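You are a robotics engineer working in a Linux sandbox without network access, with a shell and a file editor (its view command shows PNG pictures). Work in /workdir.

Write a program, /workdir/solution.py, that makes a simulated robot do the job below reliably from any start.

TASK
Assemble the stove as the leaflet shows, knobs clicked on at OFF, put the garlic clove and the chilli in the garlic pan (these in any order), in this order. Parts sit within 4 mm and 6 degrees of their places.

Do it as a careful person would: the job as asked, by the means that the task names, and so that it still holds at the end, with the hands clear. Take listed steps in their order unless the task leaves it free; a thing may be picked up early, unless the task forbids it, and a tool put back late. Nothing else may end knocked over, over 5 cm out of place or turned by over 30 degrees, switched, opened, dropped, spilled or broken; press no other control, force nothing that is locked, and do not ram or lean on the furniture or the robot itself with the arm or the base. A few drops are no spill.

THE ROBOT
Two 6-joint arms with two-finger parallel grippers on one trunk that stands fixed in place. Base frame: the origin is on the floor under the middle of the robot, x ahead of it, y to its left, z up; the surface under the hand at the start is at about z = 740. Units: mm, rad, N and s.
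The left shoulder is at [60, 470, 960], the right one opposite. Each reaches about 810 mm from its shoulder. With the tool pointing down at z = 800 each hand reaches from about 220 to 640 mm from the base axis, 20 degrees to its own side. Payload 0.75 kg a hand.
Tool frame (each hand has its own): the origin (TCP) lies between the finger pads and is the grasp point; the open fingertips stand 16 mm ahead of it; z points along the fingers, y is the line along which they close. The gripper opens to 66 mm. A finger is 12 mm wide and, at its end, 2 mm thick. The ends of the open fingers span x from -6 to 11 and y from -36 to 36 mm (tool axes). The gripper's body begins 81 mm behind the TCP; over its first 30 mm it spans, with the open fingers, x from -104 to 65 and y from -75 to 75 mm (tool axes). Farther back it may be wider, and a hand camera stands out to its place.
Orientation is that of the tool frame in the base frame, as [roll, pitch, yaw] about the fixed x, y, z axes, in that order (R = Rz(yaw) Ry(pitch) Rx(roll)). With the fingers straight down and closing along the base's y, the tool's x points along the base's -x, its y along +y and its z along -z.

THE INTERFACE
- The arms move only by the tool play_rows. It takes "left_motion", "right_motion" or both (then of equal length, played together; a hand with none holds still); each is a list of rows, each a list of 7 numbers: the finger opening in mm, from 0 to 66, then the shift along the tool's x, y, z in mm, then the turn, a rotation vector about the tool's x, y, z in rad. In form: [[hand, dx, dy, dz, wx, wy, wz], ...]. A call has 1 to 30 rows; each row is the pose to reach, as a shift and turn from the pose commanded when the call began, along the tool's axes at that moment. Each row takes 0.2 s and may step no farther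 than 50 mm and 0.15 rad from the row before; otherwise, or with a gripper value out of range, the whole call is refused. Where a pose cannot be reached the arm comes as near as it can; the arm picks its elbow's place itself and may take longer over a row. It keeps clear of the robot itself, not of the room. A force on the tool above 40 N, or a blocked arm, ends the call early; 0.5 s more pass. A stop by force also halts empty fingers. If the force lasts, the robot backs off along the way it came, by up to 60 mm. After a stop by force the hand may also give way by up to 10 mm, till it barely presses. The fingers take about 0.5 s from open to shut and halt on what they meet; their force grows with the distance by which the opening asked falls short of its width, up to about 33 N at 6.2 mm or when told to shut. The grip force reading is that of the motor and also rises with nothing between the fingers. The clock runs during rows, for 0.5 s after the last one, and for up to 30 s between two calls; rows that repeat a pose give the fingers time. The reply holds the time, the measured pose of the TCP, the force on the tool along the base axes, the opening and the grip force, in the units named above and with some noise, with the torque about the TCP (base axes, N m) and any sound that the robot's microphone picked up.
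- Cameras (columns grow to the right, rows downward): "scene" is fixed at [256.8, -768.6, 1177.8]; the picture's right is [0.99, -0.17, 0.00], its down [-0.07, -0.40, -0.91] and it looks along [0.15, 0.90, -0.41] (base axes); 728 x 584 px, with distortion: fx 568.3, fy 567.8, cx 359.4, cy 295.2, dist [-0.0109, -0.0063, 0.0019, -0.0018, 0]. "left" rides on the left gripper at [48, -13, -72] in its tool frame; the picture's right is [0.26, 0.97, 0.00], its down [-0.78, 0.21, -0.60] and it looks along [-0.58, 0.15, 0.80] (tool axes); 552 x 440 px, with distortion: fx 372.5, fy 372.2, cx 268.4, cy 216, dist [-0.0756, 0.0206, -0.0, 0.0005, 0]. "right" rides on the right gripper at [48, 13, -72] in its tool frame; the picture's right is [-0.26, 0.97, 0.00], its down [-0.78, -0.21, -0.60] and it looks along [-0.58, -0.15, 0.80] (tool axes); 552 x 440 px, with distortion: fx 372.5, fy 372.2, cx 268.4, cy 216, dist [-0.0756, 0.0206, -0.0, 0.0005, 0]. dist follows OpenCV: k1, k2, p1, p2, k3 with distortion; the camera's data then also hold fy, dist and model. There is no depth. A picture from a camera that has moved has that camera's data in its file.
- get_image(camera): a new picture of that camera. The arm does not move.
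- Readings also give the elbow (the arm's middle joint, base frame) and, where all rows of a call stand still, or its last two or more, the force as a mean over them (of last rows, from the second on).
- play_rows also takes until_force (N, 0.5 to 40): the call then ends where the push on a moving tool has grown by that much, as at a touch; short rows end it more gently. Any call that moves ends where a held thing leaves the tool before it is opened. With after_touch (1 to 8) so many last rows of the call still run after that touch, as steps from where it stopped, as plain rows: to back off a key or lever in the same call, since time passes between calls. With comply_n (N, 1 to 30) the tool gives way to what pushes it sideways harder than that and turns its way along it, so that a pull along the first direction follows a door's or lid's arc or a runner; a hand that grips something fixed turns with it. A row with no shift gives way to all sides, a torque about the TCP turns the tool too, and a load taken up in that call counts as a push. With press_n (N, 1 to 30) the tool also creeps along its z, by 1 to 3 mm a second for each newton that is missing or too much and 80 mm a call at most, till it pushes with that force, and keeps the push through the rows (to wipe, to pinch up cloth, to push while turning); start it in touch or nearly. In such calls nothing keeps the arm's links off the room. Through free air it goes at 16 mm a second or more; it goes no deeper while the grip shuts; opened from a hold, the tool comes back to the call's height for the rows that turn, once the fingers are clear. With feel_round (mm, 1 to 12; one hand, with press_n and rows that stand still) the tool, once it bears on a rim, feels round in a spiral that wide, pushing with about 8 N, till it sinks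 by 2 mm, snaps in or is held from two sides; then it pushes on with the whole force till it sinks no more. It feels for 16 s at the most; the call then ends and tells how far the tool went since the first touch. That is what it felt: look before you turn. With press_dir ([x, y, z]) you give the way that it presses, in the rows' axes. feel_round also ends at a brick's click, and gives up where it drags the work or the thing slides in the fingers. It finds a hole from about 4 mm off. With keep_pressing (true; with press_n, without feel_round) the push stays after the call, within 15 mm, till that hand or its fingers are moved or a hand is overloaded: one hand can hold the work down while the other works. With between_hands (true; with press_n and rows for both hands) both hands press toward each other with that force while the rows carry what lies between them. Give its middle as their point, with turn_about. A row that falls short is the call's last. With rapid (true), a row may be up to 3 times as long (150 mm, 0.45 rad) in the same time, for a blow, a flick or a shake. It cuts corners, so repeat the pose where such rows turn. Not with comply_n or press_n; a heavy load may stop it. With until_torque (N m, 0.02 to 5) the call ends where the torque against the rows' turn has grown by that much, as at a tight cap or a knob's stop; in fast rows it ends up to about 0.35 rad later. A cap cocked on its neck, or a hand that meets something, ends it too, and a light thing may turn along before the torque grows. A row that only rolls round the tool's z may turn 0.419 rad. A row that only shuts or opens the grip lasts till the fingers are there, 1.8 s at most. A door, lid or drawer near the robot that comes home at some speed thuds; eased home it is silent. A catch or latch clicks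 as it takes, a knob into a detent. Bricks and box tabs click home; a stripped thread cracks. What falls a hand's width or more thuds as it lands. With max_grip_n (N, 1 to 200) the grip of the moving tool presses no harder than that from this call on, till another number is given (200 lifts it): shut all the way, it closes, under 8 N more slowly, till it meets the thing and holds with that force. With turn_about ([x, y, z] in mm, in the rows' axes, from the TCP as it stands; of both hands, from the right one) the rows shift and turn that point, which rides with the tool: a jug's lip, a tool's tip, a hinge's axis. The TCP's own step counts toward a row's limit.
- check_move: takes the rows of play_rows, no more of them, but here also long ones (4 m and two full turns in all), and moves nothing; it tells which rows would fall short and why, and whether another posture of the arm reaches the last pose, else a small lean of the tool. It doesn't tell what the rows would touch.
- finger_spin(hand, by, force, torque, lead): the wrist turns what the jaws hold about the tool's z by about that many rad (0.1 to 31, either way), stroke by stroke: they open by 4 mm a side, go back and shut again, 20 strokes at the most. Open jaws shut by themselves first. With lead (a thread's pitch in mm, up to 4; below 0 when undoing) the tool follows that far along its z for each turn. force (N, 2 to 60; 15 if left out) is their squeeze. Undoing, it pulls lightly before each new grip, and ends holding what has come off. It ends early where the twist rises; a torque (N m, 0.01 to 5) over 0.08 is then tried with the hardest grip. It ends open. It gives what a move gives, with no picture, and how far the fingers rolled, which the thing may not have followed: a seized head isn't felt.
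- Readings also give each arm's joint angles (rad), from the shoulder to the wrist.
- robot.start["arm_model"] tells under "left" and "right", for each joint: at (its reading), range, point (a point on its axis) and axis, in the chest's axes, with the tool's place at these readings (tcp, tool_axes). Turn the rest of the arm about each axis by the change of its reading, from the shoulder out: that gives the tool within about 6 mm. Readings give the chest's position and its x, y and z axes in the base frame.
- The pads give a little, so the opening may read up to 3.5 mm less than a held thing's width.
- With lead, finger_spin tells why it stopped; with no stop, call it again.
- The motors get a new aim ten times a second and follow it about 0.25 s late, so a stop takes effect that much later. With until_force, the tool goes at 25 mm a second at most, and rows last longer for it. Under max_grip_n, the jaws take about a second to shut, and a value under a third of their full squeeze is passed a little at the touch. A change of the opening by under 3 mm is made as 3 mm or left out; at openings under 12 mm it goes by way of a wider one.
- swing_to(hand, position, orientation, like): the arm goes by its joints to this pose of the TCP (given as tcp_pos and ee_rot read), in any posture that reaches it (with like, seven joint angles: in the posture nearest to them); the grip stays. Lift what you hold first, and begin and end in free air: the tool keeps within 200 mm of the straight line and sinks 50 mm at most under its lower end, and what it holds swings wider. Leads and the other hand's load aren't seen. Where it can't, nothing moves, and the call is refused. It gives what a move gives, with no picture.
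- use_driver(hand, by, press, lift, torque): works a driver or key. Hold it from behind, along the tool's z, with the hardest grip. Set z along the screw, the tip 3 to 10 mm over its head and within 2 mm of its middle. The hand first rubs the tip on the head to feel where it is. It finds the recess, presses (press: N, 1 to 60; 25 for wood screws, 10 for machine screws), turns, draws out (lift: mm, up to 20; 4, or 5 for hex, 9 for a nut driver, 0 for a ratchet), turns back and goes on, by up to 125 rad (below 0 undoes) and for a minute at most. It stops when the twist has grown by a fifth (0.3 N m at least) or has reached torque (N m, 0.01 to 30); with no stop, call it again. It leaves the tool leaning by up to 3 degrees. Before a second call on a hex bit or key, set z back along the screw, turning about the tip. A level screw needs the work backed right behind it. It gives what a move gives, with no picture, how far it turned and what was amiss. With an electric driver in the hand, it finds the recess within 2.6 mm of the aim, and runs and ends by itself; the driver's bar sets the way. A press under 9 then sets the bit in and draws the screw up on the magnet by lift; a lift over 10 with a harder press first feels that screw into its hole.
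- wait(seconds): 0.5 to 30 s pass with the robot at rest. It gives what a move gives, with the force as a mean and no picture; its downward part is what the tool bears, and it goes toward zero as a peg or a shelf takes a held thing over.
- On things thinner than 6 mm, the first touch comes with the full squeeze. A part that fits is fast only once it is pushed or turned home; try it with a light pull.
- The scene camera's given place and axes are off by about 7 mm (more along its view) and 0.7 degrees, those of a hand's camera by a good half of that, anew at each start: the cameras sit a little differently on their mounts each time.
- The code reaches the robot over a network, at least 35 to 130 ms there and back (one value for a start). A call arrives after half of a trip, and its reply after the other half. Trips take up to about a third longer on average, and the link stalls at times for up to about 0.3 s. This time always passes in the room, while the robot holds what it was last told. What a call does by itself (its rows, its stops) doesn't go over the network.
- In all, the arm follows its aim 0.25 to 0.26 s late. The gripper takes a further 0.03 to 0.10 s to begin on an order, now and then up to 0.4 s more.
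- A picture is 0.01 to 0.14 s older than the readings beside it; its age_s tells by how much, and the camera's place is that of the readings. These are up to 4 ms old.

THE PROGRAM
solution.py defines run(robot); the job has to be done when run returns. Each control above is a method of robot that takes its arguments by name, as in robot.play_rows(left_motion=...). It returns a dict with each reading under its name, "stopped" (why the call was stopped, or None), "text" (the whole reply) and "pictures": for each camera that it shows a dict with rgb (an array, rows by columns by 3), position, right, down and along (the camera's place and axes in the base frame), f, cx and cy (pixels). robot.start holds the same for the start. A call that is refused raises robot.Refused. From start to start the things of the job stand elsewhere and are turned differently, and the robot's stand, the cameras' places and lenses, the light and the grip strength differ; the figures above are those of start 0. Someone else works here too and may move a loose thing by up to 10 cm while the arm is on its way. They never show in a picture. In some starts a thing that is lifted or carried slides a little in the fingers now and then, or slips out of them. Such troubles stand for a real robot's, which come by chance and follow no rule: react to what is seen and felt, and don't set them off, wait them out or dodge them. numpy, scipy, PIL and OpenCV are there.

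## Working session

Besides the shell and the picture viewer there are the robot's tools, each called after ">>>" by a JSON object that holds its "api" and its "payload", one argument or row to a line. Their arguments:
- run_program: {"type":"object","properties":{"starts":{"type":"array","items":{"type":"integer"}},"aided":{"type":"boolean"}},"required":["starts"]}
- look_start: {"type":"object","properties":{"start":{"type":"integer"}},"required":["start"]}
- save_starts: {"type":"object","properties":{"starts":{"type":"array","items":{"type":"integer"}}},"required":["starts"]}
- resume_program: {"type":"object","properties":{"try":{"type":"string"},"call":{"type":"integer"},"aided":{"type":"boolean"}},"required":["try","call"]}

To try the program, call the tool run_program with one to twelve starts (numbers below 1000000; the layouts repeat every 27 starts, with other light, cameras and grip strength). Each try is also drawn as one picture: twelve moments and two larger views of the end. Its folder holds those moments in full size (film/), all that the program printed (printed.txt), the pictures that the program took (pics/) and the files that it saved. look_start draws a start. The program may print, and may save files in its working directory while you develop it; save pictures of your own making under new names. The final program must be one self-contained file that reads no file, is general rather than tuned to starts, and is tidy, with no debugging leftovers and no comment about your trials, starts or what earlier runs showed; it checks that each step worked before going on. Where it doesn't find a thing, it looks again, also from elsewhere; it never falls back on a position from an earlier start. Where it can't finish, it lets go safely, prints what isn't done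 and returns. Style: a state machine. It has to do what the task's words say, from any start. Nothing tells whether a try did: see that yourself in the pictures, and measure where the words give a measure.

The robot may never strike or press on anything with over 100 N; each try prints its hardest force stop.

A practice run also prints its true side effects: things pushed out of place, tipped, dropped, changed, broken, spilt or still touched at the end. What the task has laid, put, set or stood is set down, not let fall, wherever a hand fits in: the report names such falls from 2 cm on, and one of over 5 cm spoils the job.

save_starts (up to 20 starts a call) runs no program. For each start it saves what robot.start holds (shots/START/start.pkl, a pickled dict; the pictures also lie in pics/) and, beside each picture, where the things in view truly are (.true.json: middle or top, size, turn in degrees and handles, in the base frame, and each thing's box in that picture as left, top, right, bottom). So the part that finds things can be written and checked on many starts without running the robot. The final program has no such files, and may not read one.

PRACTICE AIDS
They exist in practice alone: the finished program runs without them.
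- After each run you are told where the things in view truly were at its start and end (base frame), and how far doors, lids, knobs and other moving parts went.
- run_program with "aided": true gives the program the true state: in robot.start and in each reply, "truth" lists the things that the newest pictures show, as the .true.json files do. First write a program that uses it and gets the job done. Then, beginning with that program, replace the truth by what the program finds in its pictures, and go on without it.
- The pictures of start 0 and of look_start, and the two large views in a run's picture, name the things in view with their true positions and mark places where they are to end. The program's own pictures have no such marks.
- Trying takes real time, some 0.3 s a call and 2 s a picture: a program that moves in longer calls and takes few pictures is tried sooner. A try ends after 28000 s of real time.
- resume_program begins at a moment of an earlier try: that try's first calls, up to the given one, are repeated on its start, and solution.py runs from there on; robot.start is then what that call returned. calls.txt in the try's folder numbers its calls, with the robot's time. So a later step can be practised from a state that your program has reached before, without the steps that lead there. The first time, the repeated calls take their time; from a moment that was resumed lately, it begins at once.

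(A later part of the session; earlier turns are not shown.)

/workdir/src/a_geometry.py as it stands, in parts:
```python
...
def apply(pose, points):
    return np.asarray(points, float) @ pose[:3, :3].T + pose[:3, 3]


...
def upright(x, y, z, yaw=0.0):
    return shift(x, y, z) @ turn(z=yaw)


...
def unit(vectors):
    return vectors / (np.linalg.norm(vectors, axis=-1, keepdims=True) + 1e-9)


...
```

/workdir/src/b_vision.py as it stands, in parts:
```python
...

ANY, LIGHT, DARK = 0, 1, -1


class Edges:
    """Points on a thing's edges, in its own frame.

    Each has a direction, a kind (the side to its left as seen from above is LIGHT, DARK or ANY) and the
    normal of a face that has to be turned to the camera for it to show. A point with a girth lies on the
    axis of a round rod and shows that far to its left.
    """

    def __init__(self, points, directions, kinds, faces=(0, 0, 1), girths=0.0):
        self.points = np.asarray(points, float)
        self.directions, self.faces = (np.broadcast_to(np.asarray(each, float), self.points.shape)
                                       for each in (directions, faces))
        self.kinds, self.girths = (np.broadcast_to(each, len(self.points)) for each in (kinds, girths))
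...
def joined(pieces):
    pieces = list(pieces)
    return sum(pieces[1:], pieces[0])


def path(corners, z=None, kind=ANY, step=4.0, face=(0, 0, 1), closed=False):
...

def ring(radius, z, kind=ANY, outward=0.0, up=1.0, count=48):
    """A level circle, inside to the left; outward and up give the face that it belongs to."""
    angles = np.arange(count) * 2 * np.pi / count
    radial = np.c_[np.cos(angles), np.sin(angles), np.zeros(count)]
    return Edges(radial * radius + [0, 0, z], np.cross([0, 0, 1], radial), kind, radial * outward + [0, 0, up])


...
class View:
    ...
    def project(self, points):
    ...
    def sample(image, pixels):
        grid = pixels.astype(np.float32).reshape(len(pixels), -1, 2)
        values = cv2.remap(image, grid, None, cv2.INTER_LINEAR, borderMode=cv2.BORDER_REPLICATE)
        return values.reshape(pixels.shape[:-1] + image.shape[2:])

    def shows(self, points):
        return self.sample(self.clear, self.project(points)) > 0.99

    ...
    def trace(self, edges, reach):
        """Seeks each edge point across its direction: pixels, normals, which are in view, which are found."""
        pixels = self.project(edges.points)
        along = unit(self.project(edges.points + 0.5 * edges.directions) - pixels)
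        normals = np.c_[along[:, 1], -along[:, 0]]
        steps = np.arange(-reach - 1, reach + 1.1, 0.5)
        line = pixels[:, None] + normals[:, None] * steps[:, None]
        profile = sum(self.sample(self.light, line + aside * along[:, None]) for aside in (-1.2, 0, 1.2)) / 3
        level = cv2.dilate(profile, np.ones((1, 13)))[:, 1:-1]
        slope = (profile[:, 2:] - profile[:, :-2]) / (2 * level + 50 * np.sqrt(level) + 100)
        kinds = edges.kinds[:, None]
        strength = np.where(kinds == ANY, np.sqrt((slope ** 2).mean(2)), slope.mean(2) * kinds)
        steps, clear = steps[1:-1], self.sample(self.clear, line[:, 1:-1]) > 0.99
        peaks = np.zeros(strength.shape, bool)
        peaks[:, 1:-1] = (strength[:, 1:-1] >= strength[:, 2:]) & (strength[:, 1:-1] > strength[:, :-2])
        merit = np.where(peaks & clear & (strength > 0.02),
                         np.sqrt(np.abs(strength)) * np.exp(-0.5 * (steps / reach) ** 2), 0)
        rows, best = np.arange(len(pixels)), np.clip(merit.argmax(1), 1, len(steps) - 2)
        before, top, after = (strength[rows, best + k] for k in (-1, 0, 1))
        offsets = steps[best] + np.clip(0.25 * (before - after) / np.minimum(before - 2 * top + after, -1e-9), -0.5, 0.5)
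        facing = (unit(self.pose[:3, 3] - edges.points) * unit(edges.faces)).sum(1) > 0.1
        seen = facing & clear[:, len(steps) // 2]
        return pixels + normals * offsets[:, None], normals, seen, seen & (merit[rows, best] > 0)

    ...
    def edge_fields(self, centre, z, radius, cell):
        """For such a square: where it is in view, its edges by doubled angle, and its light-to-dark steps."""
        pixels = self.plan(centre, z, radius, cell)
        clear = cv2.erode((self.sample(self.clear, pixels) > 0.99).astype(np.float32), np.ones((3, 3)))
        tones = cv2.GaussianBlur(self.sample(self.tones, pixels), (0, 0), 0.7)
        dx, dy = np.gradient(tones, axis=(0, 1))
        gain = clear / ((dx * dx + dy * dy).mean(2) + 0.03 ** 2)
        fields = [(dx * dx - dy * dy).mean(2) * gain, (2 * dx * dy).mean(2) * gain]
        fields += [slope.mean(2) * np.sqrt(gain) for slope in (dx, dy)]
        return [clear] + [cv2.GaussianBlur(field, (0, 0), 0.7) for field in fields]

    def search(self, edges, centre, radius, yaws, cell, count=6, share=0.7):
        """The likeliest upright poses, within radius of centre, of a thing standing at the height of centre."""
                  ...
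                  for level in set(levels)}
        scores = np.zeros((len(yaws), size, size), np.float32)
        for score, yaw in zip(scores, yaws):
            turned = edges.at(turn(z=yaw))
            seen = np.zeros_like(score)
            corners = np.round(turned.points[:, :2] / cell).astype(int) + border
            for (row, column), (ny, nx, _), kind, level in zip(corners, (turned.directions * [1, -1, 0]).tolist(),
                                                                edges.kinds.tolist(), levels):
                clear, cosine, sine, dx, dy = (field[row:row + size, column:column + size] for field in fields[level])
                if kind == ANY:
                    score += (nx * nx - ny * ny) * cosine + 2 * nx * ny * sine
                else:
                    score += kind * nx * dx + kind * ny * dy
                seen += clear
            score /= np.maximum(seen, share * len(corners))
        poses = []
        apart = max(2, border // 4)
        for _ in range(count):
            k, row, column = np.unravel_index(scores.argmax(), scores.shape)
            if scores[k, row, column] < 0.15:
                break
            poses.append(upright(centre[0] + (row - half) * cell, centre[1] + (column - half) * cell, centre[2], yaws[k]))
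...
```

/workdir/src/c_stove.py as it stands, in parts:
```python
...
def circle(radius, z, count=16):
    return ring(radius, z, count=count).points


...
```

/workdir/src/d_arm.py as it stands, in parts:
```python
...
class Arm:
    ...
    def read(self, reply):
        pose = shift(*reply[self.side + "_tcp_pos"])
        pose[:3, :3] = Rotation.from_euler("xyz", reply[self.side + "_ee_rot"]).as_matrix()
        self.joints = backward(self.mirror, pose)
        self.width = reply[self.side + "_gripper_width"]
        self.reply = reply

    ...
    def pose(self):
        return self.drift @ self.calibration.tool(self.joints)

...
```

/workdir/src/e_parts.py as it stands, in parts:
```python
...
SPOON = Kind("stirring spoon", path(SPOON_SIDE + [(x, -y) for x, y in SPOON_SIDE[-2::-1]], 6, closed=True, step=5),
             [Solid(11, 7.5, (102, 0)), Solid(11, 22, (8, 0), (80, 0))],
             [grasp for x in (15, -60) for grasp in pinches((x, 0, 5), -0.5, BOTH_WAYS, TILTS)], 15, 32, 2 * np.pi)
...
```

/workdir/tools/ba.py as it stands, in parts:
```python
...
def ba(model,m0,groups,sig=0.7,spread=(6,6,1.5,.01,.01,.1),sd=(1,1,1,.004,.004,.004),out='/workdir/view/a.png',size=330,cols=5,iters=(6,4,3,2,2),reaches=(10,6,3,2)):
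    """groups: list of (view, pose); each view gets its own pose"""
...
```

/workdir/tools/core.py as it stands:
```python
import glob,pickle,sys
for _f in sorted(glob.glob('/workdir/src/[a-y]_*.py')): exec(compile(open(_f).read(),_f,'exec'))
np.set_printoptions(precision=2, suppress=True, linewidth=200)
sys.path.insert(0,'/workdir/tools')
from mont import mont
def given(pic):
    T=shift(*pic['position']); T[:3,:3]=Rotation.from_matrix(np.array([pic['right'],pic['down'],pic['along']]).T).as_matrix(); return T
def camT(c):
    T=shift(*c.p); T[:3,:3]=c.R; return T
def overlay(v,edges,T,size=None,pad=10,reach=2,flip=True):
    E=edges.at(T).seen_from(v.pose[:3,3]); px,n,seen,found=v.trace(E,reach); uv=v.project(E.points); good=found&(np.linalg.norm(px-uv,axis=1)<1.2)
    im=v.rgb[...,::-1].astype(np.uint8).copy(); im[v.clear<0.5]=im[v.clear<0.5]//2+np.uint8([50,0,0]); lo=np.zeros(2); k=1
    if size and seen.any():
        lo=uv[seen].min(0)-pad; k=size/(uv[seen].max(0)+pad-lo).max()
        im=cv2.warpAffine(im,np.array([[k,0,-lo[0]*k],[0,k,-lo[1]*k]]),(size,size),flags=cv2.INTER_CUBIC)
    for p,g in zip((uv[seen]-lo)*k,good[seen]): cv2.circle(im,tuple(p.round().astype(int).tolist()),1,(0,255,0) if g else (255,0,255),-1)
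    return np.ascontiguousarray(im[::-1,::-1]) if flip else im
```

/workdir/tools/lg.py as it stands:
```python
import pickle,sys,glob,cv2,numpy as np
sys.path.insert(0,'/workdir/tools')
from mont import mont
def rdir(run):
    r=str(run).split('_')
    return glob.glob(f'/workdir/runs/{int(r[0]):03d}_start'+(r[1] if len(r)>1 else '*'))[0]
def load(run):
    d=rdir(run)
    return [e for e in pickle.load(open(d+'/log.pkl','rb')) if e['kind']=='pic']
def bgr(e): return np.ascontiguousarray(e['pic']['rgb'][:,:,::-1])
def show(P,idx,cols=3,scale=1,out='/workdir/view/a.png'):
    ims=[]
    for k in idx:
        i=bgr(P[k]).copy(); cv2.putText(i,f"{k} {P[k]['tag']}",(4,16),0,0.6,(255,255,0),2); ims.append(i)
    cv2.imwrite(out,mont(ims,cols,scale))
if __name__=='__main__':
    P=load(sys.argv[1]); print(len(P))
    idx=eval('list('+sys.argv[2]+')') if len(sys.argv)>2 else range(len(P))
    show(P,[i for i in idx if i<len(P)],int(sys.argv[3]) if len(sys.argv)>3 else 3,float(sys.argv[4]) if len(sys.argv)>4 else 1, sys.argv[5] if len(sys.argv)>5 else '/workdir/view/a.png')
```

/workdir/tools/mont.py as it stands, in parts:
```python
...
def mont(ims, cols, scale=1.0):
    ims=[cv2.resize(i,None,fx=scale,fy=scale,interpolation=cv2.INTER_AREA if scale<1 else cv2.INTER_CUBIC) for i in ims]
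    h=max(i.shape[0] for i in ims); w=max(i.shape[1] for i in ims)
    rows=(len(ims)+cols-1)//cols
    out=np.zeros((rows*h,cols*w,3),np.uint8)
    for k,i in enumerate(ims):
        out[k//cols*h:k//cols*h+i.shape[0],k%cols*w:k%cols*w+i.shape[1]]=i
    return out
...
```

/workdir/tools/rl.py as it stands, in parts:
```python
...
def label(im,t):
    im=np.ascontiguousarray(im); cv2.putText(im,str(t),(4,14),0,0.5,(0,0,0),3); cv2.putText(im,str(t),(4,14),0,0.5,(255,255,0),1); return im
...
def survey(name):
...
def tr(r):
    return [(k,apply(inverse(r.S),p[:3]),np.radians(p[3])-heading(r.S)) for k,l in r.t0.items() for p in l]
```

View /workdir/view/a.png

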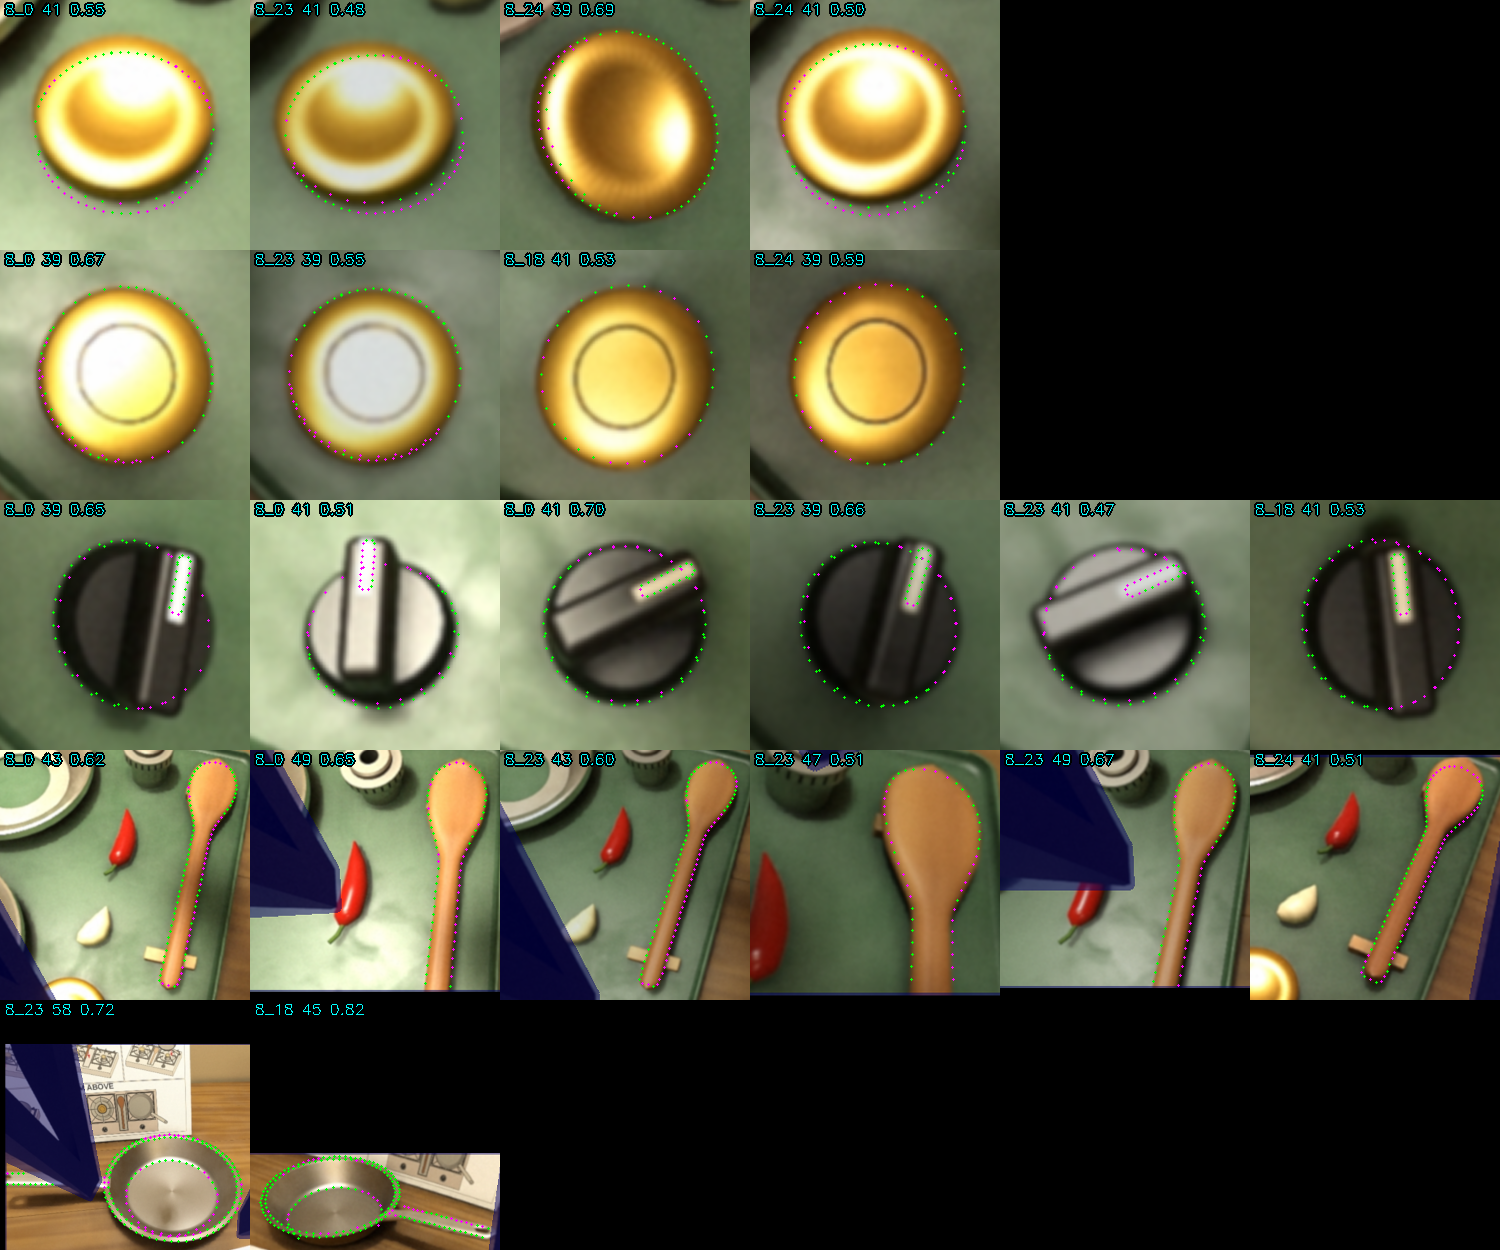

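```bash
cd /workdir/tools; cat > t13.py <<'E'
from rl import *
def planview(v,P,hx,hy,cell):
    xs=np.arange(-hx,hx,cell); ys=np.arange(hy,-hy,-cell); G=np.stack(np.broadcast_arrays(xs[None],ys[:,None],0.),-1)
    im=v.sample(v.rgb,v.project(apply(P,G)))[...,::-1].astype(np.uint8).copy()
    for x in np.arange(-200,201,10):
        for y in np.arange(-200,201,10): cv2.circle(im,(int((x+hx)/cell),int((hy-y)/cell)),2 if x==y==0 else 1,(255,0,0),-1)
    return im
if __name__=='__main__':
  ims=[]
  for nm,z in (('garlic clove',753),('chilli',752)):
    for name in ('8_0','8_23','8_18','8_24'):
      r,V=survey(name); T=tr(r); p,y=[(p,y) for k,p,y in T if k==nm][0]; P=upright(p[0],p[1],z,y)
      W=sorted([v for v in V if v.shows(apply(P,circle(22,0))).all()],key=lambda v:unit(p-v.pose[:3,3])[2])
      for v in (W+W)[:2]: ims.append(label(planview(v,P,38,26,.2),'%s %d %.0f'%(name,v.n,np.degrees(np.arccos(-unit(p-v.pose[:3,3])[2])))))
  cv2.imwrite('/workdir/view/a.png',mont(ims,4))
  import json
  for st in (0,5,9,23):
    print([(t['name'],t['size']) for t in json.load(open(f'/workdir/shots/{st}/pics/000_scene.true.json'))['things'] if t['name'] in('chilli','garlic clove','stirring spoon')])
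E
python3 t13.py
```

```text
[('stirring spoon', [44.0, 219.0, 11.0]), ('garlic clove', [35.0, 20.0, 18.0]), ('chilli', [58.0, 20.0, 17.0])]
[('stirring spoon', [44.0, 219.0, 11.0]), ('garlic clove', [35.0, 20.0, 18.0]), ('chilli', [58.0, 20.0, 17.0])]
[('stirring spoon', [44.0, 219.0, 11.0]), ('garlic clove', [35.0, 20.0, 18.0]), ('chilli', [58.0, 20.0, 17.0])]
[('stirring spoon', [44.0, 219.0, 11.0]), ('garlic clove', [35.0, 20.0, 18.0]), ('chilli', [58.0, 20.0, 17.0])]
```

View /workdir/view/a.png

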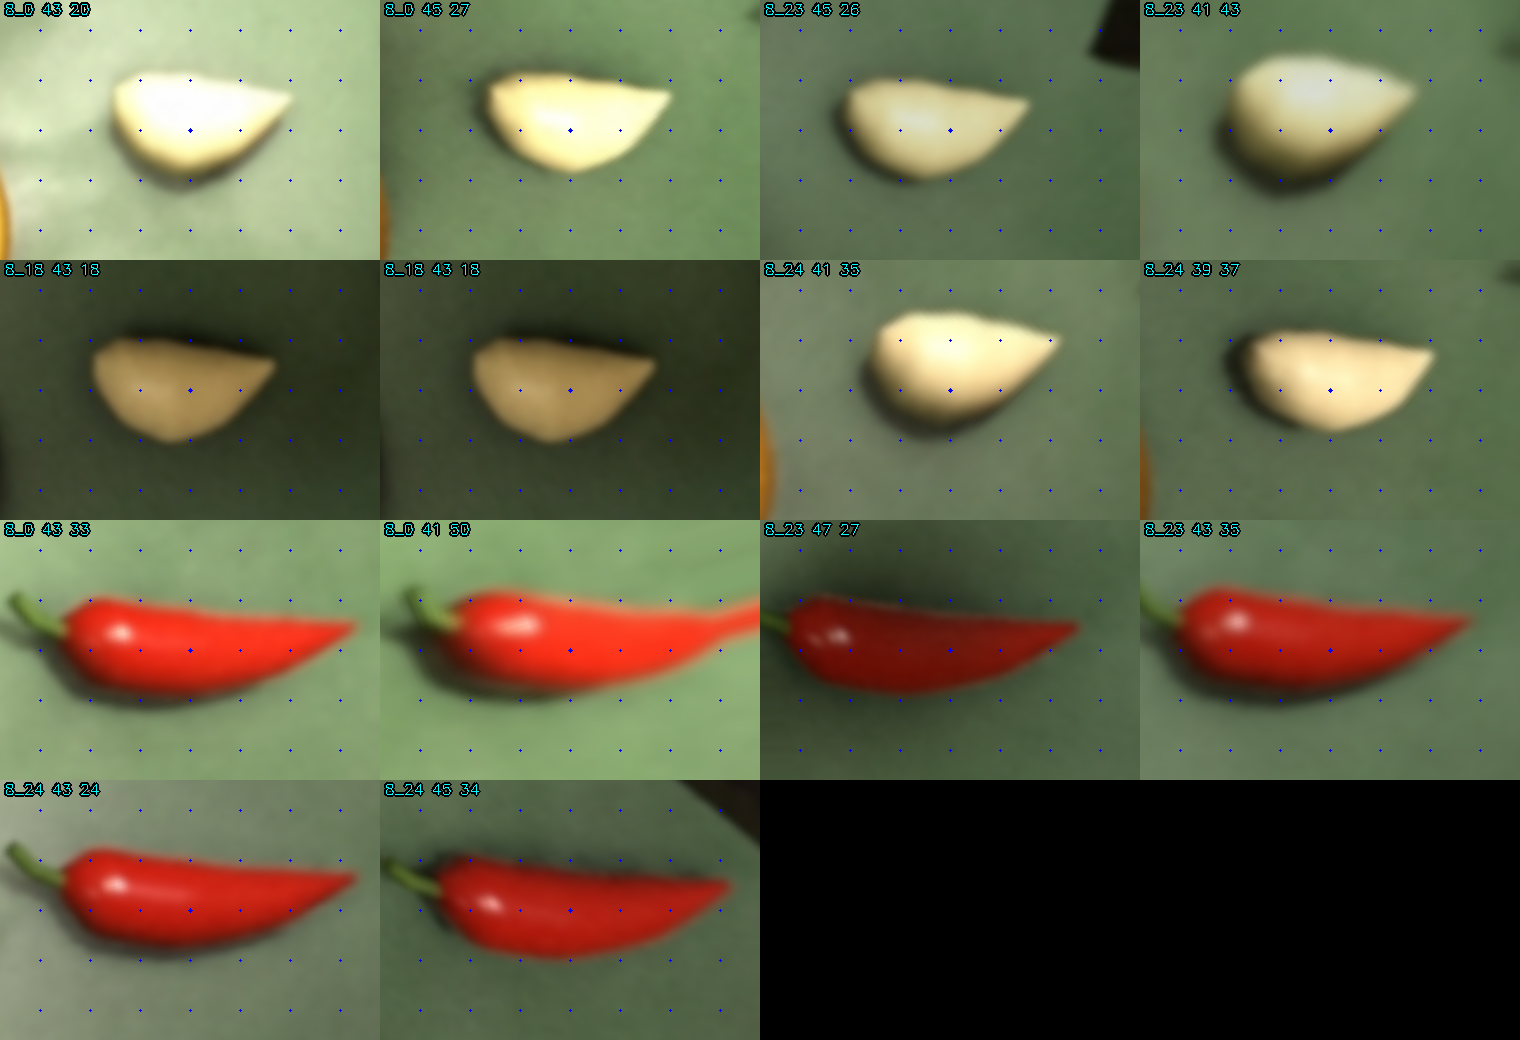

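```bash
cd /workdir && python3 - <<'E'
s=open('src/b_vision.py').read()
s=s.replace("ANY, LIGHT, DARK = 0, 1, -1\n","ANY, LIGHT, DARK, WARM = 0, 1, -1, 2\nWARMTH = np.array([1, -0.35, -0.65], np.float32)\n")
s=s.replace("is LIGHT, DARK or ANY) and the\n    normal","is LIGHT, DARK, WARM in colour or\n    ANY) and the normal")
s=s.replace("""        kinds = edges.kinds[:, None]
        strength = np.where(kinds == ANY, np.sqrt((slope ** 2).mean(2)), slope.mean(2) * kinds)
""","""        warmth = np.log(np.sqrt(profile) + 25) @ WARMTH
        kinds = edges.kinds[:, None]
        strength = np.select([kinds == ANY, kinds == WARM],
                             [np.sqrt((slope ** 2).mean(2)), warmth[:, 2:] - warmth[:, :-2]], slope.mean(2) * kinds)
""")
s=s.replace("""        fields += [slope.mean(2) * np.sqrt(gain) for slope in (dx, dy)]
""","""        fields += [slope.mean(2) * np.sqrt(gain) for slope in (dx, dy)]
        dx, dy = dx @ WARMTH, dy @ WARMTH
        fields += [slope * clear / np.sqrt(dx * dx + dy * dy + 0.03 ** 2) for slope in (dx, dy)]
""")
s=s.replace("its edges by doubled angle, and its light-to-dark steps.","its edges by doubled angle, its steps of light and of warmth.")
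s=s.replace("""                clear, cosine, sine, dx, dy = (field[row:row + size, column:column + size] for field in fields[level])
                if kind == ANY:
                    score += (nx * nx - ny * ny) * cosine + 2 * nx * ny * sine
                else:
                    score += kind * nx * dx + kind * ny * dy
""","""                clear, cosine, sine, light_x, light_y, warm_x, warm_y = (
                    field[row:row + size, column:column + size] for field in fields[level])
                if kind == ANY:
                    score += (nx * nx - ny * ny) * cosine + 2 * nx * ny * sine
                elif kind == WARM:
                    score += nx * warm_x + ny * warm_y
                else:
                    score += kind * nx * light_x + kind * ny * light_y
""")
s=s.replace('''def ring(radius''','''def rounded(corners, z, kind, step=2.5):
    """The outline of a body with a rounded edge; corners are (x, y, rounding), counter-clockwise."""
    line = path(corners, step=step, closed=True)
    along = unit(line.directions * [1, 1, 0])
    roundings = line.points[:, 2]
    core = line.points * [1, 1, 0] + [0, 0, z] + np.cross([0, 0, 1], along) * roundings[:, None]
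    return Edges(core, along, kind, girths=-roundings)


def ring(radius''')
open('src/b_vision.py','w').write(s)
E
cd tools; cat > t14.py <<'E'
from rl import *
from ba import ba
from t13 import planview
R={n:survey(n) for n in ('8_0','8_23','8_18','8_24')}
def groups(nm,z,dy,rad,frac=0.95,dist=330):
    out=[]
    for r,V in R.values():
        for p,y in [(p,y) for k,p,y in tr(r) if k==nm]:
            P=upright(p[0],p[1],z,y+dy)
            out+=[(v,P) for v in V if v.shows(apply(P,rad)).mean()>frac and np.linalg.norm(v.pose[:3,3]-P[:3,3])<dist]
    return out
def fixed(c,z,kind,counts):
    out=[]
    for k,n in enumerate(counts):
        a,b=np.array(c[k]),np.array(c[(k+1)%len(c)]); t=(np.arange(n)[:,None]+.5)/n; p=a+(b-a)*t; al=unit(np.r_[(b-a)[:2],0]); out.append(Edges(p*[1,1,0]+[0,0,z]+np.cross([0,0,1],al)*p[:,2:],al,kind,girths=-p[:,2]))
    return joined(out)
def blob(c0,z0):
    c0=np.array(c0,float); cnt=[max(1,round(np.linalg.norm(c0[k]-c0[k-len(c0)+1])/2.5)) for k in range(len(c0))]
    return (lambda m: fixed(np.c_[m[:-1].reshape(-1,2),c0[:,2]],m[-1],WARM,cnt)),np.r_[c0[:,:2].ravel(),z0]
def capm(m):
    r,z,g=m; e=ring(r-g,z,WARM,count=48); return Edges(e.points,e.directions,WARM,girths=-g)
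if __name__=='__main__':
  ims=[]
  for nm,r in (('large burner cap',29),('small burner cap',23)):
    G=groups(nm,744,0,circle(r,5),0.8); print(nm,len(G)); m,i=ba(capm,[r,5,3],G,1,spread=(6,6,1,.005,.005,.001),size=250); ims+=i[:6]+[i[0]*0]*(6-len(i))
  for nm,c,z in (('garlic clove',[(-17.5,4,6),(-14,-4,7),(-8,-8.5,8),(-1,-10,8),(7,-7,7),(13,-1,4),(17.5,6,1),(8,7.5,4),(-2,9,7),(-12,9.5,7)],9),('chilli',[(-28,3,5),(-25,-3,7),(-19,-7.5,8),(-8,-9.5,8),(4,-8.5,7),(17,-3.5,4),(29,4.5,1),(15,5.5,3.5),(-2,7,7),(-21,10,8),(-26,8,6)],8.5)):
    G=groups(nm,744,0,circle(22,5)); print(nm,len(G)); m,i=ba(*blob(c,z),G,0.7,spread=(6,6,1,.005,.005,.05),size=250); ims+=i[:6]+[i[0]*0]*(6-len(i))
  side=[(-109.5,3,3),(-105,6.3,4),(20,6.5,4),(32,7,4),(42,10.5,3),(54,15.5,3),(68,20,3),(82,21.5,3),(94,19,3),(104,12,3),(109,4,3)]; side=np.array(side,float)
  full=lambda s:np.r_[s*[1,-1,1],s[::-1]]; c0=full(side); cnt=[max(1,round(np.linalg.norm(c0[k]-c0[k-len(c0)+1])/5)) for k in range(len(c0))]
  G=groups('stirring spoon',752,np.pi/2,SPOON.corners,0.6); m,i=ba(lambda m:fixed(full(np.c_[m[:-1].reshape(-1,2),side[:,2]]),m[-1],WARM,cnt),np.r_[side[:,:2].ravel(),5.5],G,0.7,spread=(6,6,1,.005,.005,.05),size=250); ims+=i[:6]
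  cv2.imwrite('/workdir/view/a.png',mont(ims,6))
E
python3 t14.py
```

```text
large burner cap 3
model [29.64, 5.84, 4.21]
  1.00 0.88 [-1.7  4.5 -0.1] [1. 0. 0.];  1.00 0.85 [-0.5  3.2  0.2] [ 1. -0.  0.];  1.00 1.00 [-2.9  4.7  0.1] [1. 1. 0.];
small burner cap 4
model [23.06, 5.03, 3.1]
  1.00 1.00 [-1.1  2.1 -0.3] [0. 0. 0.];  1.00 1.00 [-2.2 -1.7 -0.2] [ 0.  0. -0.];  1.00 1.00 [-1.3 -1.   0. ] [-0. -0. -0.];  1.00 0.96 [-0.6  1.8  0.4] [ 0.  0. -0.];
garlic clove 4
model [-17.96, 4.04, -14.36, -4.34, -8.17, -8.94, -0.92, -10.69, 7.2, -7.43, 13.31, -1.22, 17.76, 6.32, 8.11, 8.1, -1.97, 9.77, -12.08, 10.13, 9.16]
  1.00 0.47 [1.7 1.1 0.1] [-0. -0. -7.];  1.00 0.72 [0.2 2.1 0.1] [-0. -0. 15.];  1.00 0.72 [-4.5  0.8  0.1] [ 0. -0.  9.];  1.00 0.67 [0.7 0.6 0. ] [  0.  -0. -21.];
chilli 4
model [-28.12, 2.79, -25.13, -3.11, -19.12, -7.23, -7.9, -9.03, 3.88, -8.04, 17.13, -3.66, 29.67, 4.56, 15.01, 5.58, -2.01, 6.6, -21.2, 9.68, -26.04, 8.02, 8.68]
  1.00 1.00 [ 2.8  0.  -0.2] [0. 0. 5.];  1.00 0.98 [-4.9  0.5 -0. ] [ 0. -0. -7.];  1.00 1.00 [2.8 1.8 0.1] [-0. -0.  2.];  1.00 0.98 [2.  0.9 0.4] [ 0. -1. 12.];
model [-109.42, 2.85, -104.85, 7.33, 20.0, 7.4, 31.45, 8.3, 41.08, 12.54, 53.26, 18.13, 67.51, 21.94, 82.09, 22.84, 94.61, 20.3, 104.79, 12.83, 109.9, 4.24, 6.66]
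  1.00 0.88 [1.5 0.1 0.3] [-0. -0.  6.];  0.73 0.94 [ 2.2 -0.4  0.4] [-0. -3.  9.];  1.00 0.89 [-3.7  1.   0.3] [ 0.  1. -8.];  0.54 0.72 [-2.   0.9 -0. ] [  0.  -1. -12.];  0.71 0.91 [-3.6  0.7  0.9] [ 1. -2. -5.];  0.47 0.80 [-1.4  0.4  0.8] [-1. -2. -1.];  1.00 0.85 [2.7 1.5 0.3] [-0. -1.  5.];  0.51 1.00 [2.  0.9 0.2] [ 0. -1.  7.];
```

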